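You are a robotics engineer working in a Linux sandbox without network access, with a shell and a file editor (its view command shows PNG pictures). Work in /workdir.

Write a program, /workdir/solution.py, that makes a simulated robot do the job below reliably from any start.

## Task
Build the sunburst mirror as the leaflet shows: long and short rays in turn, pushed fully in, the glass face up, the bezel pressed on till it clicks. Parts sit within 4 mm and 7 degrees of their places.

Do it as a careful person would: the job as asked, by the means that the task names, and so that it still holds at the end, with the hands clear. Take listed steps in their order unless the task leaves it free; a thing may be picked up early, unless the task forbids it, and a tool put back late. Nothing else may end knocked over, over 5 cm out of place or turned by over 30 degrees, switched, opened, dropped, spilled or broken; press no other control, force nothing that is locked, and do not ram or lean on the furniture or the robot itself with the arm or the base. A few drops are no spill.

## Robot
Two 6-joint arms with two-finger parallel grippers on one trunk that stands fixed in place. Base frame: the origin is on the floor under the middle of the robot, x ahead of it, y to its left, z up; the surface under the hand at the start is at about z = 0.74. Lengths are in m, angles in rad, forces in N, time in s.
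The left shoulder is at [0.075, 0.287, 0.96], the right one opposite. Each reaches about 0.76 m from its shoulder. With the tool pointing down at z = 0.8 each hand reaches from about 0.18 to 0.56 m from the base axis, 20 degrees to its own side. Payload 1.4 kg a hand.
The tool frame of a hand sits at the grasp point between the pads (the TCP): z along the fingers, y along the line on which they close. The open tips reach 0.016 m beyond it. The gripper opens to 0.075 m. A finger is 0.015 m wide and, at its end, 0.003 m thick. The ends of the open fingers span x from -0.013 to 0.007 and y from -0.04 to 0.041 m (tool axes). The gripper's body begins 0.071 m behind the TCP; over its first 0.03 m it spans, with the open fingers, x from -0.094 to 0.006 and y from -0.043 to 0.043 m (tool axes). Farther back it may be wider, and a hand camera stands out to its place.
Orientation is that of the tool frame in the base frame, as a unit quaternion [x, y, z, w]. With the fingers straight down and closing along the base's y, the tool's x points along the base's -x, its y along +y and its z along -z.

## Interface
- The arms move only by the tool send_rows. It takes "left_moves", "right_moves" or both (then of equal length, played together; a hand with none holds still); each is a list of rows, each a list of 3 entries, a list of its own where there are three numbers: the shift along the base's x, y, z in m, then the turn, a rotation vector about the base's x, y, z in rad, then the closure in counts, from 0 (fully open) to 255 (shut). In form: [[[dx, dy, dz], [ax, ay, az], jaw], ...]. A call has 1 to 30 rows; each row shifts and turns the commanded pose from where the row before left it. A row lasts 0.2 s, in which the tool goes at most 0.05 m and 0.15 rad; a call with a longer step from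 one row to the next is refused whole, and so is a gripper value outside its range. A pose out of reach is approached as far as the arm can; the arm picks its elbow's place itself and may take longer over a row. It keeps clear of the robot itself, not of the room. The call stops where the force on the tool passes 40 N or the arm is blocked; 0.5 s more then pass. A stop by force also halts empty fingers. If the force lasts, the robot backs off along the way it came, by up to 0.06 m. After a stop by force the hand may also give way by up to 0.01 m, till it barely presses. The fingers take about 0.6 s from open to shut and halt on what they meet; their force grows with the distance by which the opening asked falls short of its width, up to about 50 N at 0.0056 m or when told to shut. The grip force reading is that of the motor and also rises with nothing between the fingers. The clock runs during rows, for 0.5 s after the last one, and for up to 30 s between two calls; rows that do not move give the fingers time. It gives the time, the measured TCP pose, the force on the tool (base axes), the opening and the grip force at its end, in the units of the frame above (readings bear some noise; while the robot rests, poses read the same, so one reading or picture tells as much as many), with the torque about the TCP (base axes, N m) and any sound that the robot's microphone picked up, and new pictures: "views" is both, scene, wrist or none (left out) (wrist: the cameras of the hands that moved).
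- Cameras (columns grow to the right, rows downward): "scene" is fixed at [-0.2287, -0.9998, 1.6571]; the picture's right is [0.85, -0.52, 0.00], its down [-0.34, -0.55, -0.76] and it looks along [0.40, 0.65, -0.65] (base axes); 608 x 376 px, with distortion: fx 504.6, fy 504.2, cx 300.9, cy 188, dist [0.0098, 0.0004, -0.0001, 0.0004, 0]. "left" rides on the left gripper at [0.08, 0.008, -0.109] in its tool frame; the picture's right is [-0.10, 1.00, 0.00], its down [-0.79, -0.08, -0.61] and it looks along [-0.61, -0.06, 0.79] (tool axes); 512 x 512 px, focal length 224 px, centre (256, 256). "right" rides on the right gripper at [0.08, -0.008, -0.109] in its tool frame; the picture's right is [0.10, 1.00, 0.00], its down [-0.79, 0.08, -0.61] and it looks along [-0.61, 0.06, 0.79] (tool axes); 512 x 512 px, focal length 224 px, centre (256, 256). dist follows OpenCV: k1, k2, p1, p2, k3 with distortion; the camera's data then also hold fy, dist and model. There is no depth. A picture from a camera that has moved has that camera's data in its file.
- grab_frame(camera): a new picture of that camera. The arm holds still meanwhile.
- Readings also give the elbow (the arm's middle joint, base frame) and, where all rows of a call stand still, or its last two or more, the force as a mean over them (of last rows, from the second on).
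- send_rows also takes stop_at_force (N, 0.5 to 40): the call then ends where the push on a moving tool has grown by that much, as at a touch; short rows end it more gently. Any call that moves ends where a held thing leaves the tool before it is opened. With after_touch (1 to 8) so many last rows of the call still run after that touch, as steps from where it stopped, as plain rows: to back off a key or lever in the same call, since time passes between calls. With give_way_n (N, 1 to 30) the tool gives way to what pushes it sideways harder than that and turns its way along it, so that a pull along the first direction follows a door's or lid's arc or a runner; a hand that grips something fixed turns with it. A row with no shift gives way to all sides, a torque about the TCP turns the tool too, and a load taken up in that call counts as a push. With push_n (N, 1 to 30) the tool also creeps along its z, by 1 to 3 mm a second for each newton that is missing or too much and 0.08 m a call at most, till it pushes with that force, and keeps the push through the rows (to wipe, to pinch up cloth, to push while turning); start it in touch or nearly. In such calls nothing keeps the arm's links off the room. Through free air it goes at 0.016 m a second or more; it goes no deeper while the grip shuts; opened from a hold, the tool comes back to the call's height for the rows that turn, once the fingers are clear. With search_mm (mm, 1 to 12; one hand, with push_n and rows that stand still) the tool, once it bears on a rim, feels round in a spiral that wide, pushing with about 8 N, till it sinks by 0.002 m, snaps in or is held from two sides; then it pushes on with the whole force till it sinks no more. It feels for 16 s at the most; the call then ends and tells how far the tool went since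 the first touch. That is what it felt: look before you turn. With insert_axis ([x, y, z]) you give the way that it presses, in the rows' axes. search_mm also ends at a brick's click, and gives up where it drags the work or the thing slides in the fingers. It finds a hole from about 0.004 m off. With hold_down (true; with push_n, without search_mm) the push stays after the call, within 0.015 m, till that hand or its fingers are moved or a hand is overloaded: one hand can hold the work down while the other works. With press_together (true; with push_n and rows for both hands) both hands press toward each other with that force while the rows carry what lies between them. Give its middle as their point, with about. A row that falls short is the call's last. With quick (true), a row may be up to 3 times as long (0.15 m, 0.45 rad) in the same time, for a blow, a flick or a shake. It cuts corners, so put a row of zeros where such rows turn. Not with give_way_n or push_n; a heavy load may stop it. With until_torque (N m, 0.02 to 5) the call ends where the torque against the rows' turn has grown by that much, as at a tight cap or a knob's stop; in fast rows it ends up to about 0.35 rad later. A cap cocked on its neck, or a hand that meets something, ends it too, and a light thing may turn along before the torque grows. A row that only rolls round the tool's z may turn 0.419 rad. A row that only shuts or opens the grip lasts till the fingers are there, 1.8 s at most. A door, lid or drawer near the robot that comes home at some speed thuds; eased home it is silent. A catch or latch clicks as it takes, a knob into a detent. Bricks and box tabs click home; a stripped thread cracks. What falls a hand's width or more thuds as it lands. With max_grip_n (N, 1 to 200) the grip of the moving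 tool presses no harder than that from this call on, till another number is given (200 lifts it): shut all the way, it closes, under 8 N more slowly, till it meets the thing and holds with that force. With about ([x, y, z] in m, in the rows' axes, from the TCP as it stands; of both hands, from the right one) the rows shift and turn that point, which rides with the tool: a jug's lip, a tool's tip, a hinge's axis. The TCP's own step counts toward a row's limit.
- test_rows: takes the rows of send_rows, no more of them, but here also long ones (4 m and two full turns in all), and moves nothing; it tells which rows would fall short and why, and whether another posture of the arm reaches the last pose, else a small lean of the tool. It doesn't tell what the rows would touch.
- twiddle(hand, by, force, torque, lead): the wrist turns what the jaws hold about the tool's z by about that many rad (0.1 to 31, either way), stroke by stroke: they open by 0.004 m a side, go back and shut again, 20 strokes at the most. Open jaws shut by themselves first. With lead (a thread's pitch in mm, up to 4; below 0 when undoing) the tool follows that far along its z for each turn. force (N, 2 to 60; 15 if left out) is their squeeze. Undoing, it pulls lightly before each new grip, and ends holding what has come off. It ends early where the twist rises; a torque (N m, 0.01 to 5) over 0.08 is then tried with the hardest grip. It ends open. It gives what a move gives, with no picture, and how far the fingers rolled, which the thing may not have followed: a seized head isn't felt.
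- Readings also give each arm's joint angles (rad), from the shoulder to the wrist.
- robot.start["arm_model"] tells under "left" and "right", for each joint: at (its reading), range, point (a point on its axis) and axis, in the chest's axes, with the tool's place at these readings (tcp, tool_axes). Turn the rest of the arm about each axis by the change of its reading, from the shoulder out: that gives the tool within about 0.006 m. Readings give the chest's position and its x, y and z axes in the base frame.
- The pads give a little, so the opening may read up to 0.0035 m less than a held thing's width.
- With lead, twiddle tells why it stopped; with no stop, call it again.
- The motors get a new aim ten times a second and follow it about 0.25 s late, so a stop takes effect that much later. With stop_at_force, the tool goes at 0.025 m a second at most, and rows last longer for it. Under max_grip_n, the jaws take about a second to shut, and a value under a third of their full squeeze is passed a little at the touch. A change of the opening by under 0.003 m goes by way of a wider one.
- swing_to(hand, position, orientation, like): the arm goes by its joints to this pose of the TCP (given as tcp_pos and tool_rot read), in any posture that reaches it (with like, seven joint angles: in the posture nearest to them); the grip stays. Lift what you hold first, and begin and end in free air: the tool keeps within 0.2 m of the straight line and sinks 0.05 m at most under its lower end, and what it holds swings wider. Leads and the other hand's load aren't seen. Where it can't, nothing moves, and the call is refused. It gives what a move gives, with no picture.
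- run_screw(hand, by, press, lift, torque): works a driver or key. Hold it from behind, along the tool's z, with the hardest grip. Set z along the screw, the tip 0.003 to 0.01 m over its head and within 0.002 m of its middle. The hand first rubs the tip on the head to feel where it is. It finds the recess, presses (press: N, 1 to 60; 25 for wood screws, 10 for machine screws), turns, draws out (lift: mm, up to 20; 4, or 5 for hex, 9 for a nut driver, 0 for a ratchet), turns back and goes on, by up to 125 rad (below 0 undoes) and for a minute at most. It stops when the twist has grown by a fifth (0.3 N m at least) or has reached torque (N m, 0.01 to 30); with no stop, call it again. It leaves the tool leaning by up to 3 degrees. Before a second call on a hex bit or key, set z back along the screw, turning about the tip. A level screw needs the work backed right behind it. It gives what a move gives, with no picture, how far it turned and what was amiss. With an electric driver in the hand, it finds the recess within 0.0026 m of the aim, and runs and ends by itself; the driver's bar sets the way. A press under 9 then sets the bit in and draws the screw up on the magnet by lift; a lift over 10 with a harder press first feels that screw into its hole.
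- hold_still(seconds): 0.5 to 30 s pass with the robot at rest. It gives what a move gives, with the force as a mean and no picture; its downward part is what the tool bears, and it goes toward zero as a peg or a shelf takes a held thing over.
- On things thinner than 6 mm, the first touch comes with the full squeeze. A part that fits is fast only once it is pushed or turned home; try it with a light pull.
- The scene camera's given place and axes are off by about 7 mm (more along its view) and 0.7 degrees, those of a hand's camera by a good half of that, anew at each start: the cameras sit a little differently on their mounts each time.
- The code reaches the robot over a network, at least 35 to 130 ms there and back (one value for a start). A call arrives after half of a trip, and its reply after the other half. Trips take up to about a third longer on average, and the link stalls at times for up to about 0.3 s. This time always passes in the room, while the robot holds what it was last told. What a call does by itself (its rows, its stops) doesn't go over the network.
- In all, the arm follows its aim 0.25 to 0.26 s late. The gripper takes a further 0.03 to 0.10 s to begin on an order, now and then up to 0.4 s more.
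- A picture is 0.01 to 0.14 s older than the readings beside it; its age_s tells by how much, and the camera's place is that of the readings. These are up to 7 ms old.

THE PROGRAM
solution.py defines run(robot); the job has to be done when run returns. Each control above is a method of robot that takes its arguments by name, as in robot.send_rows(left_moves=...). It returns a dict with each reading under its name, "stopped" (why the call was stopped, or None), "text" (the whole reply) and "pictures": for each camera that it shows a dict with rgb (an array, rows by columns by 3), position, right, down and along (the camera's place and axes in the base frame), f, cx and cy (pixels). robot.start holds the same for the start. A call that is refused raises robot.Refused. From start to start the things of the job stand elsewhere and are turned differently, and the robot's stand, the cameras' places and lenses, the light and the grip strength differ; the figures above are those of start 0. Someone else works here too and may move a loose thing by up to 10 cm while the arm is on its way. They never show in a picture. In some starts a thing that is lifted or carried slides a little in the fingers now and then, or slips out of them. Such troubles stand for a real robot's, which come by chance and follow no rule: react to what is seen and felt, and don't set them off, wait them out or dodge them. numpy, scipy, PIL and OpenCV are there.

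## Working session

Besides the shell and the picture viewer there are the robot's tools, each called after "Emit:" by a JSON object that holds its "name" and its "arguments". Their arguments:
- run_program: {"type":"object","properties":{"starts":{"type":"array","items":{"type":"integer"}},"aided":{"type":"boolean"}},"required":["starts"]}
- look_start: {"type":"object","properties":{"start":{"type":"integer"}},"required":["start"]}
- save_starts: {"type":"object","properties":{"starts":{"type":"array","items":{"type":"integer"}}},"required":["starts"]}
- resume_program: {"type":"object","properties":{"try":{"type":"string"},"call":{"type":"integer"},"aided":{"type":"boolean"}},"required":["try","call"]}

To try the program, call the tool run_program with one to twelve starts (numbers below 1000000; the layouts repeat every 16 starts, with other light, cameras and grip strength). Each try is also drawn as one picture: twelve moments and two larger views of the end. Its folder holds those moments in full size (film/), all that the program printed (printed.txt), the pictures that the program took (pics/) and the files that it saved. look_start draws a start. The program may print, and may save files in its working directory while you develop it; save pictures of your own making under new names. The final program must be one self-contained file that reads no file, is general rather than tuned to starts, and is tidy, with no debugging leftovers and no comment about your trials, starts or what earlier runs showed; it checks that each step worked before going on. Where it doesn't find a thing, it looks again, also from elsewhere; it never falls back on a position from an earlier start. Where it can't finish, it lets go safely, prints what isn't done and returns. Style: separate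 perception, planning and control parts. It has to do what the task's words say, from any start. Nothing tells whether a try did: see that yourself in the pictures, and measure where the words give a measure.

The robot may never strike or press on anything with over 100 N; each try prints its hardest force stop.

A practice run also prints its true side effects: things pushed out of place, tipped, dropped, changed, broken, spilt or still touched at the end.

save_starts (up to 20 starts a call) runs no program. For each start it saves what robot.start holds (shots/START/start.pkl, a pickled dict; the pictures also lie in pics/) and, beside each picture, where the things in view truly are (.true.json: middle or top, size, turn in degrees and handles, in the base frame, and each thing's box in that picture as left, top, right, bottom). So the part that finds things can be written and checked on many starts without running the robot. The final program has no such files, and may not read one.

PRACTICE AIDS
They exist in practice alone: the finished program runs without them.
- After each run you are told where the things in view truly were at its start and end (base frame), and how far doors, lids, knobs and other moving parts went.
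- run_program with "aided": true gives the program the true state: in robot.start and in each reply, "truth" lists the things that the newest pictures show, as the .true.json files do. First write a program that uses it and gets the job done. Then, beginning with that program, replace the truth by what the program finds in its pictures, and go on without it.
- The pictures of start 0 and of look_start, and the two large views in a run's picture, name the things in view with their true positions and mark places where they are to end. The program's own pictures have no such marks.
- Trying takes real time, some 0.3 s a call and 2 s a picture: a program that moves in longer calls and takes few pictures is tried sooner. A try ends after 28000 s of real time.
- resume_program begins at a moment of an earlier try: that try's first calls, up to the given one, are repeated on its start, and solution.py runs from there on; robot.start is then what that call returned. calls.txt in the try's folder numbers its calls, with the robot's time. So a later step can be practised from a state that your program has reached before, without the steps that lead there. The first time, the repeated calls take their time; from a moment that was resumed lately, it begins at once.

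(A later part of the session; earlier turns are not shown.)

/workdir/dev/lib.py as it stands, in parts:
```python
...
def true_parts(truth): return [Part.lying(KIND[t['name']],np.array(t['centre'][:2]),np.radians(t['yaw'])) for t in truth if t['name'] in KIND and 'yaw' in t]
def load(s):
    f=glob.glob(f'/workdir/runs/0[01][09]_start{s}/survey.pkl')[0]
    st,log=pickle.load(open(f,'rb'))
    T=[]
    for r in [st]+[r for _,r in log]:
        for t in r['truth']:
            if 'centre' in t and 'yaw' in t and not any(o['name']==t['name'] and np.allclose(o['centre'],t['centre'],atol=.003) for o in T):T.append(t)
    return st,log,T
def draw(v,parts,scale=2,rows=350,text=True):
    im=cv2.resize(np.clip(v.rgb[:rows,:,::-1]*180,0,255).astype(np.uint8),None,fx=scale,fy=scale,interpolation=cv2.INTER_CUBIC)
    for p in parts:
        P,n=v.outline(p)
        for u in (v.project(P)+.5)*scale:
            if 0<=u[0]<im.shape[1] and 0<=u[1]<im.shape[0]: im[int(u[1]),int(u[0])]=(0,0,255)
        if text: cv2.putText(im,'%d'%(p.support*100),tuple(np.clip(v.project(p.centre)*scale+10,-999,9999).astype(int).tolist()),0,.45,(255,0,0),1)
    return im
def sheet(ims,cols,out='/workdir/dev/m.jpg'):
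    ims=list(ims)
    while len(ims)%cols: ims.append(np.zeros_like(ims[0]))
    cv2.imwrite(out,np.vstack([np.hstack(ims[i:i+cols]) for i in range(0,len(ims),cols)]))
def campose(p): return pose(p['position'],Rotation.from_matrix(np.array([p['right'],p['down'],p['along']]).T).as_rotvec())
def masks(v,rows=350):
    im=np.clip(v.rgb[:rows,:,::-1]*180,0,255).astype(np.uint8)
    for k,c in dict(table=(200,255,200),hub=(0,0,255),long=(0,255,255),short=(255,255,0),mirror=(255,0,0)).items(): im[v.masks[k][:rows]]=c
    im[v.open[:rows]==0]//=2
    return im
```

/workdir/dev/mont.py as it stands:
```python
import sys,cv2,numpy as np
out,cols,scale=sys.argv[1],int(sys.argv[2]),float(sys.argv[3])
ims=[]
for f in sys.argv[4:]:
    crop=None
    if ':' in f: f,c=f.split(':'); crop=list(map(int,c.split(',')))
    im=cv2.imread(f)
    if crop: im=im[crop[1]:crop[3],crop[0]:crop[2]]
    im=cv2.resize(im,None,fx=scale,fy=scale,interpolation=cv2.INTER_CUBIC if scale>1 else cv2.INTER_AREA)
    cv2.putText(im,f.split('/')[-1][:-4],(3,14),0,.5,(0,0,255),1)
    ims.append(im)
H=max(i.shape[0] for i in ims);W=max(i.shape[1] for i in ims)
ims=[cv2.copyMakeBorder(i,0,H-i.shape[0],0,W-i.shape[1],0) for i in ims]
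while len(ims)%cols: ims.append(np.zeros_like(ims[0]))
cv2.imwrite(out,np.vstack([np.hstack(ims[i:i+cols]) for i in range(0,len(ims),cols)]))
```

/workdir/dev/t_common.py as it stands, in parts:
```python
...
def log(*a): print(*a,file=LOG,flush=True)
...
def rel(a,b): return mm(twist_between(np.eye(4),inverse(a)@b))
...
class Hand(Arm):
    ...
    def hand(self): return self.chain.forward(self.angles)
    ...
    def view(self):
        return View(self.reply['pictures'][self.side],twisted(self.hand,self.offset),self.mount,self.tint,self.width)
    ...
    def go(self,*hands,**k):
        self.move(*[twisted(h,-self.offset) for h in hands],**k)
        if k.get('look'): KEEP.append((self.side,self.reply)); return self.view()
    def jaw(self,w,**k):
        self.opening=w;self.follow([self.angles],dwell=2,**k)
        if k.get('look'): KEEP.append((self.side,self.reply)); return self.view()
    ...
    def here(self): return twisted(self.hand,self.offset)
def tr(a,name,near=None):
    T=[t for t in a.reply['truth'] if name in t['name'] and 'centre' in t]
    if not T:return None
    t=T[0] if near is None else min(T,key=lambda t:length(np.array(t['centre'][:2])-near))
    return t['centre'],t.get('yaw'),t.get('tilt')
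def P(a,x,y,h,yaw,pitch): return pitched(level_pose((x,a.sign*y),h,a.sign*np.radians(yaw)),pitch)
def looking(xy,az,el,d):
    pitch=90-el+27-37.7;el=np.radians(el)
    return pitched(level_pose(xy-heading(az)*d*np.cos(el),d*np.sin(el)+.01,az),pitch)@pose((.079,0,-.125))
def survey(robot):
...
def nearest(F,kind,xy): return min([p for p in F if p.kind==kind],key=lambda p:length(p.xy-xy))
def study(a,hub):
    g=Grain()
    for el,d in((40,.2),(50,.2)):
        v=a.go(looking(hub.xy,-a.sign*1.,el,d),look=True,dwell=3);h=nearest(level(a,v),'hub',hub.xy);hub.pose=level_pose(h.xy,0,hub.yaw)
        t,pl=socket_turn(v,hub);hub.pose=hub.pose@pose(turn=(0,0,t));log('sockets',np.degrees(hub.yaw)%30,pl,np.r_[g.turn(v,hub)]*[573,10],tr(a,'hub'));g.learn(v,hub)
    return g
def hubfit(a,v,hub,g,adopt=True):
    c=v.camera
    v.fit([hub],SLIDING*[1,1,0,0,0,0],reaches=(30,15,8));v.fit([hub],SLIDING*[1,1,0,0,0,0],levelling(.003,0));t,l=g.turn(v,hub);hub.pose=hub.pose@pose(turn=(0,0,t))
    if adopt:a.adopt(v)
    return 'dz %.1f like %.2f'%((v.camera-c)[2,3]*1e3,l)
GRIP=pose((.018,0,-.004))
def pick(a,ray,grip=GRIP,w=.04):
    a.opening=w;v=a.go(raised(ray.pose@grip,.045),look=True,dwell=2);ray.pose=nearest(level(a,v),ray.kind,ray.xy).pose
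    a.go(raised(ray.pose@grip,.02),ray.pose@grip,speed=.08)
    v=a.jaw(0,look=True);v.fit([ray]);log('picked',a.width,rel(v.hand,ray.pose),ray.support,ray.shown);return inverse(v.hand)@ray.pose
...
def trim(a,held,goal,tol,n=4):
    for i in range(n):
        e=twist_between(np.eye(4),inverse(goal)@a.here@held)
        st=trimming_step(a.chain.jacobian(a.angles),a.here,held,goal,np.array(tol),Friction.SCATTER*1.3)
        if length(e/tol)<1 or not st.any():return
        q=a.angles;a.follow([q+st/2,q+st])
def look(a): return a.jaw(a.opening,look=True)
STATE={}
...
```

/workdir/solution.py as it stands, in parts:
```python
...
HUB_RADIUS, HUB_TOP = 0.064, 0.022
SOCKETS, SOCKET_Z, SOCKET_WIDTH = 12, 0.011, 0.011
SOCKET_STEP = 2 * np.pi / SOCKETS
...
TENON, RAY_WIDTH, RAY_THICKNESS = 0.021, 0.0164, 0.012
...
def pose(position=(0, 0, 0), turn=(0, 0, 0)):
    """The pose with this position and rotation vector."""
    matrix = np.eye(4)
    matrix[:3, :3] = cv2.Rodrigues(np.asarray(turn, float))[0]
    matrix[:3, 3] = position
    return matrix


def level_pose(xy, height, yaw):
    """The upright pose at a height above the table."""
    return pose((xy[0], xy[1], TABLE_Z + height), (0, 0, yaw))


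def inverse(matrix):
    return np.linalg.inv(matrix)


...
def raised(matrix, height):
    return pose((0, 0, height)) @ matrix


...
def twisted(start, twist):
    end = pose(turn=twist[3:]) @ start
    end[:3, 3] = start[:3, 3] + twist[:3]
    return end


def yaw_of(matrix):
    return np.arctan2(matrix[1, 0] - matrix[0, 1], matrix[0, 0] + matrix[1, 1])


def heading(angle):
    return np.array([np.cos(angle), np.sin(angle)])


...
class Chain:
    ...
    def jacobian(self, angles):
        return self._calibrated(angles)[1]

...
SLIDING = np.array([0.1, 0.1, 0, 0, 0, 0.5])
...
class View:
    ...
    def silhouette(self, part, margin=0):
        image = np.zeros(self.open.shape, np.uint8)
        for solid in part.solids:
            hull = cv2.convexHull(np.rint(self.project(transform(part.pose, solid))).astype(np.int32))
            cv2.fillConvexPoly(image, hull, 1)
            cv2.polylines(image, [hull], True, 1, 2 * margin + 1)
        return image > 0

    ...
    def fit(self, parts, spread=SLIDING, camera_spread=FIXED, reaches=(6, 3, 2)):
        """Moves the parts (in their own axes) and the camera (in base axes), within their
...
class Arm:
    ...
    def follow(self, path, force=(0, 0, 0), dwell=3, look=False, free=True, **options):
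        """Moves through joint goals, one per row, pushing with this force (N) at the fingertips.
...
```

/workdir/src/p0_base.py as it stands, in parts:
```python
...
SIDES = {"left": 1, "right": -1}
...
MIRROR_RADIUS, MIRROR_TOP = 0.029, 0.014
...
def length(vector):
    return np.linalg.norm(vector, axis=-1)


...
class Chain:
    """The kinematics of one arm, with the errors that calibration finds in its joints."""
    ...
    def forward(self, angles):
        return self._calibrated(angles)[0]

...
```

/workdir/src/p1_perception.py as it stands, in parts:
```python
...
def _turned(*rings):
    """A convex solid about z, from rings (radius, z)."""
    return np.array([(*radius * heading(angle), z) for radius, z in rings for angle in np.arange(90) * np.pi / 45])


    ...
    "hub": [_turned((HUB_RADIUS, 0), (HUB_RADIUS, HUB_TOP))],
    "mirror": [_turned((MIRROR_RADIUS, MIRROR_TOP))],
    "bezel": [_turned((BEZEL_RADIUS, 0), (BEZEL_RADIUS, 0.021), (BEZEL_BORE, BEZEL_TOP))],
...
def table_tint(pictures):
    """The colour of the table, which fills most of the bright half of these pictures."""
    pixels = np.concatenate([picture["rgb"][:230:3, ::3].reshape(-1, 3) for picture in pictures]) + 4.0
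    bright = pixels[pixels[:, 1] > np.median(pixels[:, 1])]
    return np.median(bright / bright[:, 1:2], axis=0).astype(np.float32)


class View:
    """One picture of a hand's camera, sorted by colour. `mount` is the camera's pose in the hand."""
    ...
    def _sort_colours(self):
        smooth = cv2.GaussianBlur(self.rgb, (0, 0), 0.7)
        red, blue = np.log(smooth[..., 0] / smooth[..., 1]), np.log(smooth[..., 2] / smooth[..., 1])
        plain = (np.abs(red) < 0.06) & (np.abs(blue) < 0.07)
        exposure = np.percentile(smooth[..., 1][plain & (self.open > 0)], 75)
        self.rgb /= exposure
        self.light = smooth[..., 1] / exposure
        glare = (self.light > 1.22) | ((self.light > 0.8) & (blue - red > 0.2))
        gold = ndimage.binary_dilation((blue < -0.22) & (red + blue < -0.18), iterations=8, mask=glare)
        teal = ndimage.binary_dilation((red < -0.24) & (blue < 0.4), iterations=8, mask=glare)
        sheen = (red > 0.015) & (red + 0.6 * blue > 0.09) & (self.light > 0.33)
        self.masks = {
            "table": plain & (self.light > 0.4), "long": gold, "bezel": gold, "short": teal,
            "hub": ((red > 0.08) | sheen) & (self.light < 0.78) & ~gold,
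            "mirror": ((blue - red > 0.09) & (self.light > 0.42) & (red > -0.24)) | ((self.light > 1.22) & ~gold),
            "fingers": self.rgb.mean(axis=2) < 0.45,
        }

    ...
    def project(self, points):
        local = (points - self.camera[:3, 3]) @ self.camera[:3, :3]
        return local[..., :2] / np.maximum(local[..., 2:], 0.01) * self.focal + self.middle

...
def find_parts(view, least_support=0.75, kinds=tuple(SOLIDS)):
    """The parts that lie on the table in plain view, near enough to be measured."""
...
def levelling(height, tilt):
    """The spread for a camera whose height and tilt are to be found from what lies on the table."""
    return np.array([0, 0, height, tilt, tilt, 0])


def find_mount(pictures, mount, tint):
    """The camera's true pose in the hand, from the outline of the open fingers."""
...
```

```bash
cd /workdir; cat > dev/t_ins.py <<'EOF'
def main(robot):
    arms,parts=survey(robot);a=arms['left'];b=arms['right'];hub=nearest(parts,'hub',np.zeros(2));g=study(a,hub)
    k=round((np.radians(65)-hub.yaw)/SOCKET_STEP);tip=np.eye(4)
    sock=lambda:hub.pose@pose(turn=(0,0,k*SOCKET_STEP))@pose((HUB_RADIUS,0,SOCKET_Z))
    def rep(tag,v=None):
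        v=v or look(a);s=hubfit(a,v,hub,g,False);log(tag,rel(sock(),a.here@tip),tr(a,'gold',a.here[:2,3]),tr(a,'hub'))
    C=level_pose(hub.xy,HUB_TOP,-.7);v=a.go(raised(C,.03),look=True);log(hubfit(a,v,hub,g));C=level_pose(hub.xy,HUB_TOP,-.7)
    a.go(raised(C,-.004),speed=.05,free=False);log('down',rel(C,a.here));a.jaw(0);log('collar',a.width,rel(C,a.here));rep('collar')
    a.go(pose((0,.02,0))@a.here@pose(turn=(0,0,.52)),speed=.05,free=False);log(a.width);rep('twisted');k-=1
    a.go(raised(a.here,.010),speed=.03,free=False);log(a.width,a.force);rep('lifted');a.go(raised(a.here,-.011),speed=.03,free=False)
    a.jaw(.075);a.go(raised(a.here,.05),speed=.06);rep('end');k=round((np.radians(65)-hub.yaw)/SOCKET_STEP)
    ray=nearest(parts,'long',np.array([.49,.15]));a.go(raised(ray.pose@GRIP,.1))
    held=pick(a,ray)
    v=a.go(raised(a.here,.04),sock()@pose((.03,0,.035))@inverse(held),look=True);hubfit(a,v,hub,g,False)
    a.go(sock()@pose((.03,0,-.008))@inverse(held),speed=.05,free=False);a.jaw(.024)
    v=a.jaw(0,look=True);r=v.hand@held;ray.pose=level_pose(r[:2,3],.006,yaw_of(r));v.fit([ray]);held=inverse(v.hand)@ray.pose;log('regrip',rel(v.hand,ray.pose),ray.support)
    tip=held@pose((-TENON,0,0));tol=np.array([.003,.0004,.0004,.04,.03,.03]);rep('start',v)
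    for dy,dz in ((0,0),(0,1),(0,-1),(0,2),(0,-2),(1.2,0),(-1.2,0),(2.2,0),(-2.2,0),(0,0)):
        T=lambda x,z=1.5:sock()@pose((x,dy/1e3,(dz+z)/1e3))
        v=a.go(T(.012,0)@inverse(tip),T(.005)@inverse(tip),speed=.03,look=True);hubfit(a,v,hub,g,False)
        trim(a,tip,T(.002),tol,6);e=rel(sock(),a.here@tip)[:3]
        J=a.chain.jacobian(a.angles);lev=(a.here@tip-a.here)[:3,3];M=sock()[:3,:3].T@(J[:3]+np.cross(J[3:].T,lev).T);W=np.array([1,.05,.05,.5,2,2]);Pi=W[:,None]*np.linalg.pinv(M*W)
        pts=[(-2,dy,dz+1.5)]+[(-2-.4*i,dy+(1,1,-1,-1)[i%4]*1.,dz+1.5-3*i/20) for i in range(21)]+[(-11,dy,dz)]
        a.follow([a.angles+Pi@(p-e)/1e3 for p in np.array(pts)],free=False)
        rep(f'{dy},{dz} {e}')
    a.go(sock()@pose((-.005,0,0))@inverse(held),speed=.03,free=False);rep('in')
    a.jaw(.024);tip=pose((-.018,0,0))@tip;held=pose((-.018,0,0))@held;a.go(sock()@inverse(held),speed=.04);a.jaw(0)
    u=sock()[:3,0];ph=yaw_of(sock())
    try:
        H=twisted(level_pose(hub.xy-u[:2]*.078,0.002,ph-np.pi/2),np.r_[0,0,0,np.cross(u,[0,0,1])*.25])
        b.opening=0;b.go(pose(-u*.02)@raised(H,.06),raised(H,.015));b.go(H,speed=.04,free=False);b.follow([b.angles],force=(0,0,-28),free=False);log('holder',b.force,rel(H,b.here));rep('held')
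        for f in (2,4,8,14,20):
            a.follow([a.angles],force=-u*f,free=False,look=True);log(a.force);rep('push%d'%f,a.view())
    except Failure as e: log(e)
    a.follow([a.angles],free=False);b.go(raised(b.here,.06),P(b,.27,.36,.17,0,0));rep('free')
    a.go(pose(u*.008)@a.here,speed=.03,free=False);rep('pulled')
    a.go(sock()@pose((-.004,0,0))@inverse(held),speed=.03,free=False);rep('back')
    h0=a.here;a.go(*[hub.pose@pose(turn=(0,0,-t))@inverse(hub.pose)@h0 for t in np.radians([10,20,30,40])],speed=.06,free=False);rep('turned')
    a.jaw(.026);a.go(raised(a.here,.05),speed=.06);rep('up')
EOF
cat src/p[0-3]*.py dev/t_common.py dev/t_ins.py > solution.py
```

```text
(no output)
```

Emit:
{"name": "run_program", "arguments": {"starts": [8], "aided": true}}

```text
start 8: the program ran to its end; ended at 318 s after 133 calls; force stops 0; side effects: none; picture: runs/021_start8/film.png
truly, at the start (base frame, m): mirror hub middle [0.37, -0.005, 0.752], turned -88.0 degrees; long gold ray middle [0.494, 0.269, 0.746], turned -157.0 degrees; short teal ray middle [0.507, -0.026, 0.746], turned 127.0 degrees; long gold ray middle [0.358, 0.521, 0.746], turned 176.0 degrees; short teal ray middle [0.392, -0.133, 0.746], turned 11.0 degrees; long gold ray middle [0.541, 0.076, 0.746], turned -119.0 degrees; short teal ray middle [0.307, 0.186, 0.746], turned -154.0 degrees; long gold ray middle [0.491, 0.153, 0.746], turned 5.0 degrees; short teal ray middle [0.457, -0.21, 0.746], turned -176.0 degrees; long gold ray middle [0.486, 0.45, 0.746], turned 7.0 degrees; short teal ray middle [0.579, -0.274, 0.746], turned 14.0 degrees; long gold ray middle [0.357, 0.28, 0.746], turned 17.0 degrees; short teal ray middle [0.532, -0.119, 0.746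], turned -144.0 degrees; round mirror middle [0.355, 0.42, 0.747], turned -180.0 degrees; gold bezel middle [0.367, -0.407, 0.752], turned 118.0 degrees; oak table top middle [0.4, -0.55, 0.796], turned -90.0 degrees
truly, at the end (base frame, m): mirror hub middle [0.355, -0.012, 0.752], turned -98.0 degrees; long gold ray middle [0.494, 0.269, 0.746], turned -157.0 degrees; short teal ray middle [0.507, -0.026, 0.746], turned 127.0 degrees; long gold ray middle [0.358, 0.521, 0.746], turned 176.0 degrees; short teal ray middle [0.392, -0.133, 0.746], turned 11.0 degrees; long gold ray middle [0.541, 0.076, 0.746], turned -119.0 degrees; short teal ray middle [0.307, 0.186, 0.746], turned -154.0 degrees; long gold ray middle [0.441, 0.022, 0.75], turned 22.0 degrees; short teal ray middle [0.457, -0.21, 0.746], turned -176.0 degrees; long gold ray middle [0.486, 0.45, 0.746], turned 7.0 degrees; short teal ray middle [0.579, -0.274, 0.746], turned 14.0 degrees; long gold ray middle [0.357, 0.28, 0.746], turned 17.0 degrees; short teal ray middle [0.532, -0.119, 0.746], turned -144.0 degrees; round mirror middle [0.355, 0.42, 0.747], turned -180.0 degrees; gold bezel middle [0.367, -0.407, 0.752], turned 118.0 degrees; leaflet middle [0.662, 0.11, 0.887], turned -90.0 degrees
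truly, parts that move: brown mailer right inner wall turns from 90 (shut) to 0 (open) degrees: -0 at the start, -0 to -0 on the way, -0 at the end
```

```bash
cd /workdir; cat $(ls -d runs/* | tail -1)/log.txt | tr -s ' ' | tail -n +6
```

```text
dz 0.8 like 0.86
down [ 1.2 1.3 0.1 -0. -0.3 0.2]
collar 0.0642 [ 0.9 1.2 0.6 -0.2 -0.2 0.3]
collar [ -63.8 0.6 11.6 -0.5 0. -103.1] ([0.541, 0.076, 0.746], -119.0, 0) ([0.371, -0.004, 0.753], -87.0, 0)
0.064
twisted [ -63.7 0.6 12.3 -1.2 -0.3 -103.6] ([0.541, 0.076, 0.746], -119.0, 0) ([0.375, 0.014, 0.753], -58.0, 0)
0.064 [-1.1 0.8 -3.7]
lifted [-64.1 0.4 15.1 -0.3 -0.2 -73.2] ([0.541, 0.076, 0.746], -119.0, 0) ([0.373, 0.016, 0.756], -58.0, 0)
end [-67. 1.4 58.5 -0.6 -0. -73.2] ([0.541, 0.076, 0.746], -119.0, 0) ([0.375, 0.016, 0.752], -58.0, 0)
 level 3 [ 1.3 -0.3 0.7 0.1 -0.9 0. ]
picked 0.0161 [-19.6 0.2 2.7 0.1 0.3 -0.7] 0.9703747594176426 0.6027397260273972
regrip [-19.2 -0.2 2.2 0.4 0.4 0.1] 0.9795031034581001
start [ 9.7 -2.9 -5. -0. 0. 0.9] ([0.434, 0.124, 0.746], 63.0, 0) ([0.375, 0.016, 0.752], -58.0, 0)
0,0 [ 0.6 -0.2 1.3] [-7.4 -0.2 1.1 -0.2 0.8 -0.2] ([0.425, 0.109, 0.75], 62.0, 1) ([0.375, 0.016, 0.752], -58.0, 0)
0,1 [ 2.4 -0.1 2.4] [-7.8 -0.2 0.8 0.1 -0.1 -0.1] ([0.425, 0.108, 0.751], 62.0, 0) ([0.376, 0.016, 0.752], -58.0, 0)
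0,-1 [1.8 0.1 0.3] [-0.1 -1. -0.2 -0.2 -2.2 0.5] ([0.429, 0.113, 0.752], 62.0, 2) ([0.375, 0.015, 0.752], -58.0, 0)
0,2 [ 0.8 -0.5 3.4] [-10.1 0.2 1.2 -0.2 -1. -0.5] ([0.423, 0.104, 0.752], 61.0, 1) ([0.374, 0.013, 0.752], -58.0, 0)
0,-2 [ 2.2 0. -0.3] [ 1. -1.2 -3.8 -0.3 -4.1 0.1] ([0.425, 0.107, 0.75], 62.0, 4) ([0.371, 0.007, 0.752], -58.0, 0)
1.2,0 [3.2 1.4 1.6] [-9.1 0. 0.9 -0.4 -1.4 -1.5] ([0.42, 0.098, 0.752], 61.0, 1) ([0.37, 0.007, 0.752], -58.0, 0)
-1.2,0 [ 2.7 -0.8 1.5] [-9.1 -0.2 1.1 0. -1.8 0.3] ([0.418, 0.098, 0.752], 62.0, 2) ([0.37, 0.006, 0.752], -58.0, 0)
2.2,0 [1.8 2.3 1.2] [ 0.1 1. 0.1 -0.5 -1.8 -0.5] ([0.42, 0.104, 0.752], 62.0, 2) ([0.368, 0.004, 0.752], -58.0, 0)
-2.2,0 [ 1. -0.8 0.7] [-4.6 -0.2 1.4 -0.2 -3.1 2.6] ([0.417, 0.097, 0.754], 64.0, 3) ([0.367, 0.002, 0.752], -59.0, 0)
0,0 [-0.2 -0.3 1.4] [-8.7 -0.1 0.7 -0.4 -0.9 -1.1] ([0.414, 0.094, 0.752], 62.0, 1) ([0.366, 0.002, 0.752], -57.0, 0)
in [-20.1 -0.1 1.5 -0.3 -0.2 0.8] ([0.406, 0.081, 0.751], 63.0, 0) ([0.364, -0.002, 0.752], -58.0, 0)
holder [-0.9 -0.7 25.5] [ -1. -10. -2.6 -2. -0. 0.1]
held [-24.5 0.7 0.8 -0.3 -0.2 -0.8] ([0.405, 0.081, 0.75], 62.0, 2) ([0.362, -0.001, 0.753], -57.0, 0)
[ 1.5 -0.3 0.1]
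push2 [-24.5 0.7 1.2 -0.3 -0. -0.9] ([0.405, 0.081, 0.75], 62.0, 2) ([0.362, -0.001, 0.753], -57.0, 0)
[ 2. -0.4 -0.4]
push4 [-24.2 1. 4.7 -0.4 1.7 -0.4] ([0.4, 0.072, 0.751], 61.0, 4) ([0.356, -0.01, 0.756], -58.0, 1)
[ 4.2 3.5 -1.8]
push8 [-23.9 1.3 7.6 -0.4 3.1 -0.1] ([0.395, 0.065, 0.753], 61.0, 5) ([0.351, -0.016, 0.76], -59.0, 3)
[ 8.2 8.9 -1.8]
push14 [-23.9 1.6 7.4 -0.5 3.5 -0.2] ([0.395, 0.065, 0.752], 61.0, 5) ([0.35, -0.016, 0.759], -58.0, 3)
[10.8 14.2 -1.6]
push20 [-23.9 1.4 8.3 -1. 3.8 0.2] ([0.395, 0.064, 0.752], 60.0, 5) ([0.351, -0.016, 0.759], -59.0, 3)
free [-24. 0.7 3.8 -0.5 2.6 -0.3] ([0.393, 0.064, 0.75], 60.0, 5) ([0.348, -0.017, 0.756], -59.0, 2)
pulled [-24.1 0.7 2.8 -0.5 2.3 -0.3] ([0.396, 0.07, 0.75], 60.0, 4) ([0.35, -0.011, 0.755], -59.0, 2)
back [-24.5 0.2 1.3 -0.1 0.6 -0.7] ([0.397, 0.07, 0.75], 61.0, 2) ([0.352, -0.011, 0.753], -58.0, 0)
turned [-24.7 0. 0.6 -0.4 0. -1. ] ([0.441, 0.022, 0.75], 22.0, 2) ([0.355, -0.012, 0.752], -98.0, 0)
up [-27.2 3.7 48. -0.4 0. -0.9] ([0.441, 0.022, 0.75], 22.0, 2) ([0.355, -0.012, 0.752], -98.0, 0)
```

```bash
cd /workdir; cat > dev/t_mb.py <<'EOF'
def main(robot):
    arms,parts=survey(robot);a=arms['left'];b=arms['right'];hub=nearest(parts,'hub',np.zeros(2))
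    STATE.update({s:(b.mount,b.tint,b.chain.errors) for s,b in arms.items()})
    def hf(a,v,o,held):
        o.pose=v.hand@held;v.fit([o],np.array([.003,.003,.001,.02,.02,0]));h=inverse(v.hand)@o.pose
        v.open[v.silhouette(o,3)]=0
        v.fit([hub],SLIDING*[1,1,0,0,0,0],reaches=(30,15,8,3));log('  fit',rel(hub.pose,o.pose),'held',rel(held,h),'sup %.2f %.2f %.2f'%(o.support,hub.support,hub.shown),tr(a,'round' if o.kind=='mirror' else 'bezel'),tr(a,'hub'));return h
    for a,kind,G,w in ((a,'mirror',pose((0,0,.006),(0,0,-.6)),.075),(b,'bezel',pose(turn=(0,0,.4))@pose((0,-.0355,.0165)),.044)):
        o=nearest(parts,kind,np.zeros(2));o.pose=level_pose(o.xy,0,0);a.go(raised(o.pose@G,.1));held=pick(a,o,G,w)
        T=lambda z,d=(0,0):level_pose(hub.xy+d,HUB_TOP+z,0)
        v=a.go(raised(a.here,.06),T(.025)@inverse(held),look=True);held=hf(a,v,o,held)
        z=.007 if kind=='mirror' else .018
        v=a.go(T(z)@inverse(held),speed=.04,look=True);held=hf(a,v,o,held)
        trim(a,held,T(z),np.array([.0004,.0004,.002,.02,.02,1]));held=hf(a,look(a),o,held)
        v=a.go(T(-.004)@inverse(held),speed=.02,look=True,free=False);hf(a,v,o,held);log(a.force)
        v=a.go(*[T(-.004,heading(t)*.004)@inverse(held) for t in np.arange(7)],T(-.004)@inverse(held),speed=.02,look=True,free=False);hf(a,v,o,held);log(a.force)
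        a.jaw(w-.008);v=a.go(raised(a.here,.04),speed=.05,look=True);log(tr(a,'round'),tr(a,'bezel'),tr(a,'hub'))
        if kind=='mirror':a.go(looking(hub.xy,-1,40,.2),look=True);a.go(P(a,.27,.36,.17,0,0))
    a.go(looking(hub.xy,1,40,.2),look=True)
    a.opening=.066;H=level_pose(hub.xy,HUB_TOP+.023,.4);a.go(raised(H,.03),raised(H,.012));a.go(raised(H,-.002),speed=.03,free=False)
    for f in (3,8,14,20,26,32):
        a.follow([a.angles],force=(0,0,-f),free=False,look=True);KEEP.append((a.side,a.reply));log(f,a.force,rel(H,a.here),tr(a,'bezel'),tr(a,'hub'))
    a.go(raised(H,.04),speed=.05,look=True);a.go(looking(hub.xy,1,40,.2),look=True);log(tr(a,'round'),tr(a,'bezel'),tr(a,'hub'))
EOF
cat src/p[0-3]*.py dev/t_common.py dev/t_mb.py > solution.py
```

```text
(no output)
```

Emit:
{"name": "run_program", "arguments": {"starts": [3], "aided": true}}

```text
start 3: the program crashed; ended at 56 s after 16 calls; force stops 0; side effects: none; picture: runs/022_start3/film.png
truly, at the start (base frame, m): mirror hub middle [0.312, -0.063, 0.752], turned -25.0 degrees; long gold ray middle [0.266, 0.198, 0.746], turned -25.0 degrees; short teal ray middle [0.248, -0.241, 0.746], turned 68.0 degrees; long gold ray middle [0.404, 0.114, 0.746], turned -5.0 degrees; short teal ray middle [0.373, -0.344, 0.746], turned -7.0 degrees; long gold ray middle [0.42, 0.27, 0.746], turned 85.0 degrees; short teal ray middle [0.49, -0.111, 0.746], turned -26.0 degrees; long gold ray middle [0.491, 0.178, 0.746], turned -8.0 degrees; short teal ray middle [0.587, -0.268, 0.746], turned 56.0 degrees; long gold ray middle [0.371, 0.461, 0.746], turned 107.0 degrees; short teal ray middle [0.474, -0.367, 0.746], turned -38.0 degrees; long gold ray middle [0.285, 0.107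, 0.746], turned -156.0 degrees; short teal ray middle [0.37, 0.166, 0.746], turned -176.0 degrees; round mirror middle [0.449, 0.041, 0.747], turned -71.0 degrees; gold bezel middle [0.429, -0.242, 0.752], turned -83.0 degrees; stopper pack middle [0.285, 0.56, 0.75], turned -95.0 degrees
truly, at the end (base frame, m): mirror hub middle [0.312, -0.063, 0.752], turned -25.0 degrees; long gold ray middle [0.266, 0.198, 0.746], turned -25.0 degrees; short teal ray middle [0.248, -0.241, 0.746], turned 68.0 degrees; long gold ray middle [0.404, 0.114, 0.746], turned -5.0 degrees; short teal ray middle [0.373, -0.344, 0.746], turned -7.0 degrees; long gold ray middle [0.42, 0.27, 0.746], turned 85.0 degrees; short teal ray middle [0.49, -0.111, 0.746], turned -26.0 degrees; long gold ray middle [0.491, 0.178, 0.746], turned -8.0 degrees; short teal ray middle [0.587, -0.268, 0.746], turned 56.0 degrees; long gold ray middle [0.371, 0.461, 0.746], turned 107.0 degrees; short teal ray middle [0.474, -0.367, 0.746], turned -38.0 degrees; short teal ray middle [0.37, 0.166, 0.746], turned -176.0 degrees; round mirror middle [0.449, 0.041, 0.747], turned -71.0 degrees; gold bezel middle [0.429, -0.242, 0.752], turned -83.0 degrees; leaflet middle [0.623, 0.039, 0.887], turned -91.0 degrees; oak table top middle [0.35, -0.6, 0.796], turned -90.0 degrees
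Traceback (most recent call last):
  File "solution.py", line 780, in run
    try: main(robot)
         ~~~~^^^^^^^
  File "solution.py", line 790, in main
    o=nearest(parts,kind,np.zeros(2));o.pose=level_pose(o.xy,0,0);a.go(raised(o.pose@G,.1));held=pick(a,o,G,w)
                                                                                                 ~~~~^^^^^^^^^
  File "solution.py", line 767, in pick
    a.opening=w;v=a.go(raised(ray.pose@grip,.045),look=True,dwell=2);ray.pose=nearest(level(a,v),ray.kind,ray.xy).pose
                                                                              ~~~~~~~^^^^^^^^^^^^^^^^^^^^^^^^^^^^
  File "solution.py", line 753, in nearest
    def nearest(F,kind,xy): return min([p for p in F if p.kind==kind],key=lambda p:length(p.xy-xy))
                                   ~~~^^^^^^^^^^^^^^^^^^^^^^^^^^^^^^^^^^^^^^^^^^^^^^^^^^^^^^^^^^^^^
ValueError: min() iterable argument is empty
```

```bash
cd /workdir; cat $(ls -d runs/* | tail -1)/log.txt | tr -s ' '
```

```text
15 parts
 level 1 [ 0.5 -0.1 -1.1 -0. -0.2 -0. ]
```

```bash
cd /workdir; cat > dev/kv.py <<'EOF'
from lib import *
st,K,S=pickle.load(open(sorted(glob.glob('/workdir/runs/*/keep.pkl'))[-1],'rb'))
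def kview(i):
    s,r=K[i];ch=Chain(st,s);m,t,ch.errors=S[s]
    return View(r['pictures'][s],ch.forward(np.array(r[s+'_joint angles'])[Chain.JOINTS]),m,t,r[s+'_grip_width'])
EOF
cd dev; python3 -c "
from kv import *
v=kview(-1);F=find_parts(v,.1);print([(p.kind,p.xy) for p in F]);sheet([draw(v,F,1),masks(v)],2)"
```

```text
[('long', array([0.48, 0.18])), ('bezel', array([0.39, 0.07]))]
```

View /workdir/dev/m.jpg

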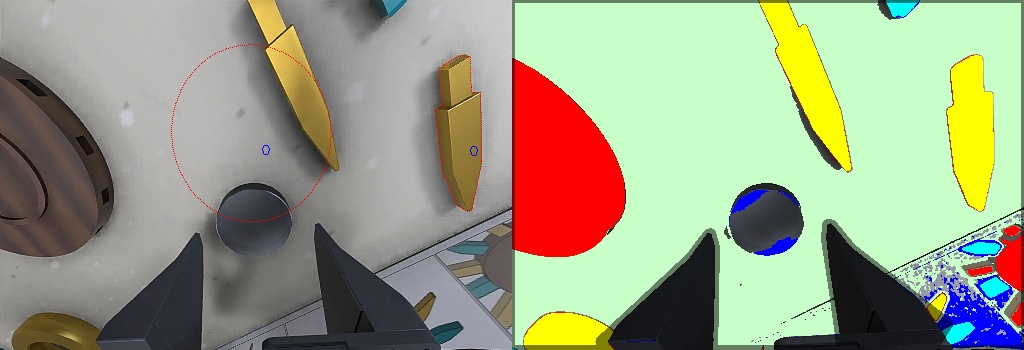

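```bash
cd /workdir; cat dev/de0.py; python3 - <<'EOF'
s=open('src/p1_perception.py').read()
s=s.replace('"mirror": [_turned((MIRROR_RADIUS, MIRROR_TOP))]','"mirror": [_turned((MIRROR_RADIUS, 0), (MIRROR_RADIUS, MIRROR_TOP))]')
s=s.replace('''((blue - red > 0.09) & (self.light > 0.42) & (red > -0.24)) | ((self.light > 1.22) & ~gold),''','''((blue - red > 0.09) | ((self.light < 0.3) & (red < 0.04)) | (self.light > 1.22)) & (red > -0.24) & ~gold,''')
open('src/p1_perception.py','w').write(s)
EOF
cat > dev/mi0.py <<'EOF'
from lib import *
ims=[]
for s in range(16):
    st,log,T=load(s);m=[p for p in true_parts(T) if p.kind=='mirror'];out=[]
    for side in SIDES:
        R=[r for _,r in log if side in r.get('pictures',{})];ch=Chain(st,side);P=[r['pictures'][side] for r in R]
        tint=table_tint(P);mount=find_mount(P,inverse(ch.hand)@campose(st['pictures'][side]),tint)
        for r in R:
            v=View(r['pictures'][side],ch.forward(np.array(r[side+'_joint angles'])[Chain.JOINTS]),mount,tint,.075)
            v.fit(find_parts(v,.4),SLIDING,levelling(.02,.06),(8,6,4,2))
            for p in find_parts(v,.4,('mirror',)):
                v.fit([p],SLIDING+[0,0,.02,0,0,0]);out.append('%d/%d/%.0f'%(length(p.xy-m[0].xy)*1e3 if m else -1,p.support*100,(p.pose[2,3]-.74)*1e3))
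                u=v.project(p.centre).astype(int)*2;im=cv2.copyMakeBorder(draw(v,[p],2,text=False),60,60,60,60,0);ims.append(im[u[1]:u[1]+120,u[0]:u[0]+120])
    print(s,*out)
sheet([i for i in ims if i.shape[:2]==(120,120)][:48],12)
EOF
cd dev; python3 mi0.py
```

```text
from lib import *
cams=pickle.load(open('dev/truecams.pkl','rb'))
t0=time.time();ims=[];out={};LE=[]
for s in range(16):
    st,log,T=load(s);TP=true_parts(T);cnt=np.zeros(len(TP),int);bad=[];out[s]=[]
    for h in SIDES:
        ch=Chain(st,h);pics=[r['pictures'][h] for hh,r in log if hh==h];tint=table_tint(pics);m0=inverse(ch.hand)@campose(st['pictures'][h]);mount=find_mount(pics,m0,tint)
        for (hh,r),(_,Tc,n,e) in zip([('left',st),('right',st)]+log,cams[s]):
            if hh!=h:continue
            q=np.array(r[h+'_joint angles'])[Chain.JOINTS]
            v=View(r['pictures'][h],ch.forward(q),mount,tint,.075)
            v.fit(find_parts(v,.4),SLIDING,levelling(.02,.06),(8,6,4,2));P=find_parts(v);v.fit(P,SLIDING,levelling(.01,.03))
            if Tc is None or n<3:continue
            vt=View(r['pictures'][h],Tc@inverse(mount),mount,tint,.075);vt.fit([p for p in true_parts(T) if length(p.centre-Tc[:3,3])<.5],SLIDING/60,np.r_[[.01]*3,[.05]*3]);Tc=vt.camera
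            out[s].append((h,q,mount,v.camera,[(p.kind,p.pose) for p in P],Tc))
            D=Tc@inverse(v.camera);tw=twist_between(v.hand,vt.hand);LE.append((len(P),tw[2]*1e3,*np.degrees(tw[3:5])))
            for p in P:
                d=[length(transform(D,p.centre)-t.centre)+(t.kind!=p.kind) for t in TP];i=np.argmin(d)
                if d[i]>.02:bad.append(('fp',p.kind,p.xy.round(2),round(p.support,2)));ims.append(draw(v,[p],1))
                else:
                    cnt[i]+=1
                    if p.kind in BLADE and abs(wrap(p.yaw-TP[i].yaw))>1:bad.append(('flip',p.kind,round(length(p.centre-Tc[:3,3]),2)))
    print(s,len(TP),cnt,[(t.kind,t.xy) for t,c in zip(TP,cnt) if c==0],bad)
LE=np.array(LE)
for a,b in((0,1),(1,2),(2,3),(3,5),(5,20)):
    k=(LE[:,0]>=a)&(LE[:,0]<b)
    if k.any():print(a,k.sum(),np.median(LE[k,1:],0),np.percentile(abs(LE[k,1:]),[50,90,100],axis=0).T.ravel())
print(time.time()-t0);pickle.dump(out,open('dev/dets.pkl','wb'))
if ims:sheet(ims[:12],4)
0 5/99/-2 5/99/-0 11/99/0
1 13/92/-2 10/95/-1 13/91/0 9/96/0 13/97/-4
2 6/91/-1 4/79/-0 9/99/0
3 8/99/-9 6/99/-4 5/97/-3 14/90/-1
4 10/97/-2 5/95/-0 18/86/2
5 22/79/-12 12/96/-4 9/96/0
6 10/94/-3 6/96/-0 5/96/-1
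7 26/97/-3 16/96/-0 8/98/0
8 12/84/-1 4/96/-0 6/98/1
9 15/97/-1 14/96/-1 5/97/-0 274/59/6 15/95/0 8/98/2
10 12/92/-2 484/61/2 6/92/-0 2/98/-0
11 11/97/-0 2/99/0 5/85/1
12 231/44/4
13 27/98/-6 13/99/-1 7/96/0
14 9/98/1 4/99/0 8/96/0
15 11/94/-2 14/94/1
```

View /workdir/dev/m.jpg

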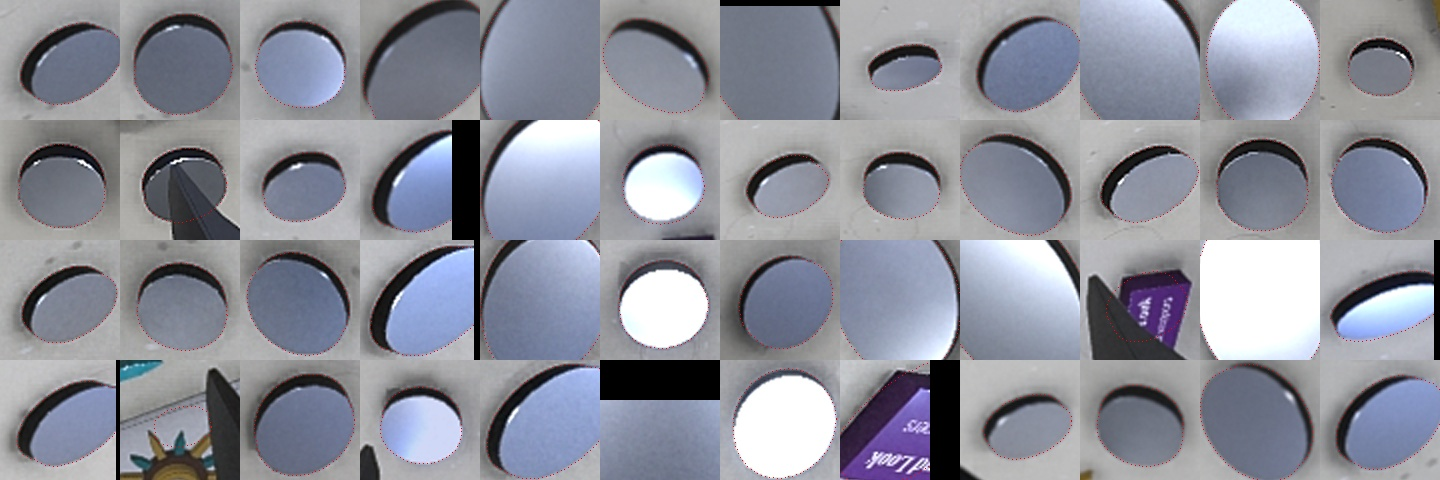

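```bash
cd /workdir; cat src/p[0-3]*.py dev/t_common.py dev/t_mb.py > solution.py
```

```text
(no output)
```

Emit:
{"name": "run_program", "arguments": {"starts": [3], "aided": true}}

```text
start 3: the program ran to its end; ended at 144 s after 56 calls; force stops 0; side effects: none; picture: runs/023_start3/film.png
truly, at the start (base frame, m): mirror hub middle [0.312, -0.063, 0.752], turned -25.0 degrees; long gold ray middle [0.266, 0.198, 0.746], turned -25.0 degrees; short teal ray middle [0.248, -0.241, 0.746], turned 68.0 degrees; long gold ray middle [0.404, 0.114, 0.746], turned -5.0 degrees; short teal ray middle [0.373, -0.344, 0.746], turned -7.0 degrees; long gold ray middle [0.42, 0.27, 0.746], turned 85.0 degrees; short teal ray middle [0.49, -0.111, 0.746], turned -26.0 degrees; long gold ray middle [0.491, 0.178, 0.746], turned -8.0 degrees; short teal ray middle [0.587, -0.268, 0.746], turned 56.0 degrees; long gold ray middle [0.371, 0.461, 0.746], turned 107.0 degrees; short teal ray middle [0.474, -0.367, 0.746], turned -38.0 degrees; long gold ray middle [0.285, 0.107, 0.746], turned -156.0 degrees; short teal ray middle [0.37, 0.166, 0.746], turned -176.0 degrees; round mirror middle [0.449, 0.041, 0.747], turned -71.0 degrees; gold bezel middle [0.429, -0.242, 0.752], turned -83.0 degrees; stopper pack middle [0.285, 0.56, 0.75], turned -95.0 degrees
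truly, at the end (base frame, m): mirror hub middle [0.312, -0.063, 0.752], turned -25.0 degrees; long gold ray middle [0.266, 0.198, 0.746], turned -25.0 degrees; short teal ray middle [0.248, -0.241, 0.746], turned 68.0 degrees; long gold ray middle [0.404, 0.114, 0.746], turned -5.0 degrees; short teal ray middle [0.373, -0.344, 0.746], turned -7.0 degrees; long gold ray middle [0.42, 0.27, 0.746], turned 85.0 degrees; short teal ray middle [0.49, -0.111, 0.746], turned -26.0 degrees; long gold ray middle [0.491, 0.178, 0.746], turned -8.0 degrees; short teal ray middle [0.587, -0.268, 0.746], turned 56.0 degrees; short teal ray middle [0.474, -0.367, 0.746], turned -38.0 degrees; long gold ray middle [0.285, 0.107, 0.746], turned -156.0 degrees; short teal ray middle [0.37, 0.166, 0.746], turned -176.0 degrees; round mirror middle [0.314, -0.063, 0.771], turned -80.0 degrees; gold bezel middle [0.311, -0.063, 0.777], turned -92.0 degrees; stopper pack middle [0.285, 0.56, 0.75], turned -95.0 degrees; leaflet middle [0.623, 0.039, 0.887], turned -91.0 degrees
```

```bash
cd /workdir; cat $(ls -d runs/* | tail -1)/log.txt | tr -s ' '
```

```text
15 parts
 level 2 [ 0. -1.4 1.2 -0.6 -0. -0. ]
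picked 0.0563 [-1.1 -0.2 -7.3 -0.1 0.1 37. ] 0.8103620564631624 0.75177304964539
 fit [-4.9 2.9 34.1 0.8 1.3 1.5] held [ 0.3 -0.1 -0.2 0. 0.1 -0. ] sup 0.80 0.39 0.84 ([0.307, -0.06, 0.779], -80.0, 2) ([0.312, -0.063, 0.752], -25.0, 0)
 fit [-0.7 -0.6 29.8 -0.7 -0.6 2.3] held [-0.3 0.3 0.4 -0.6 -0.4 0. ] sup 0.79 0.30 0.85 ([0.311, -0.064, 0.774], -80.0, 0) ([0.312, -0.063, 0.752], -25.0, 0)
 fit [ 1.8 -1. 28.7 -0.6 -0. 5.3] held [ 0.3 -0.1 -0.3 0.1 0.5 -0. ] sup 0.81 0.37 0.86 ([0.313, -0.064, 0.774], -77.0, 0) ([0.312, -0.063, 0.752], -25.0, 0)
 fit [ 4.2 -0.5 25.5 -1. -0.2 2.3] held [-0. -0. 0. -0.3 0.1 -0. ] sup 0.78 0.51 0.86 ([0.315, -0.063, 0.772], -79.0, 0) ([0.312, -0.063, 0.752], -25.0, 0)
[-1.9 1.5 4.9]
 fit [ 6.2 -2.5 27.2 -1.1 -0.9 2.6] held [-0.1 -0.1 0. 0. -0. 0. ] sup 0.82 0.36 0.86 ([0.317, -0.065, 0.772], -79.0, 1) ([0.312, -0.063, 0.752], -25.0, 0)
[ 3.1 -2.6 1.1]
([0.317, -0.065, 0.771], -79.0, 4) ([0.429, -0.242, 0.752], -83.0, 0) ([0.312, -0.063, 0.752], -25.0, 0)
 level 2 [-1.2 1. 1.2 0.4 0.5 0. ]
picked 0.0214 [ 6. 36.3 -16.1 -0.3 -0.2 -20. ] 0.8593818342755756 0.7523364485981309
 fit [-1.5 -7.8 42.7 1.3 -0.6 2.2] held [ 0.3 -0.2 0.7 2. -1.4 -0. ] sup 0.96 0.50 0.55 ([0.309, -0.07, 0.793], -91.0, 2) ([0.312, -0.063, 0.752], -25.0, 0)
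 fit [ 6.9 -2.3 40. 0.4 -0.5 1.3] held [ 0.1 0.2 -0.2 0.2 -0.3 -0. ] sup 0.96 0.57 0.60 ([0.317, -0.063, 0.791], -92.0, 3) ([0.312, -0.063, 0.752], -25.0, 0)
 fit [-0. 0.8 40.6 1.2 -0.7 8.3] held [ 0.1 0.1 -0.2 0.4 -0.1 -0. ] sup 0.96 0.42 0.58 ([0.311, -0.062, 0.791], -85.0, 3) ([0.312, -0.063, 0.752], -25.0, 0)
 fit [ 1. 1.4 26.3 -1. -0.2 2.6] held [ 0.1 0.1 0.3 -0.9 0.2 -0. ] sup 0.95 0.49 0.60 ([0.312, -0.06, 0.779], -90.0, 4) ([0.312, -0.063, 0.752], -25.0, 0)
[0.1 0.2 8.4]
 fit [ 0.7 -0.2 28.2 -0.2 -0.3 2.4] held [ 0.1 0.2 0.3 -0.9 0.1 0. ] sup 0.94 0.55 0.59 ([0.312, -0.06, 0.779], -91.0, 3) ([0.312, -0.063, 0.752], -25.0, 0)
[1.4 0.2 3.2]
([0.314, -0.063, 0.771], -79.0, 3) ([0.31, -0.061, 0.777], -90.0, 2) ([0.312, -0.063, 0.752], -25.0, 0)
3 [ 0. -0.2 4.7] [ 2. -1. 8.6 -0.2 -0.5 -0. ] ([0.311, -0.063, 0.776], -92.0, 2) ([0.312, -0.063, 0.752], -25.0, 0)
8 [0.6 0.8 6. ] [ 2.3 -2.1 7.9 -0.3 -0.5 -0. ] ([0.311, -0.063, 0.776], -92.0, 2) ([0.312, -0.063, 0.752], -25.0, 0)
14 [ 0.3 0.6 11.4] [ 2.2 -2.3 6.9 -0.4 -0.5 -0.2] ([0.311, -0.063, 0.776], -92.0, 2) ([0.312, -0.063, 0.752], -25.0, 0)
20 [-0.3 0.3 17. ] [ 2.7 -1.7 6.1 -0.5 -0.6 -0. ] ([0.311, -0.063, 0.776], -92.0, 2) ([0.312, -0.063, 0.752], -25.0, 0)
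26 [-0.2 0.5 23.6] [ 2. -2. 5.4 -0.5 -0.5 -0. ] ([0.311, -0.063, 0.776], -92.0, 2) ([0.312, -0.063, 0.752], -25.0, 0)
32 [-0.5 0.4 29.1] [-0.6 -2.6 3.2 -0.8 -0.1 0.1] ([0.311, -0.063, 0.776], -92.0, 2) ([0.312, -0.063, 0.752], -25.0, 0)
([0.314, -0.063, 0.771], -80.0, 3) ([0.311, -0.063, 0.777], -92.0, 2) ([0.312, -0.063, 0.752], -25.0, 0)
```

```bash
cd /workdir; R=$(ls -d runs/* | tail -1); F=($(ls $R/pics/*.png)); echo ${#F[@]}; python3 dev/mont.py dev/m.jpg 3 1.1 $(for i in 14 18 22 26 27 34; do echo ${F[$i]}:20,20,490,350; done)
```

```text
39
```

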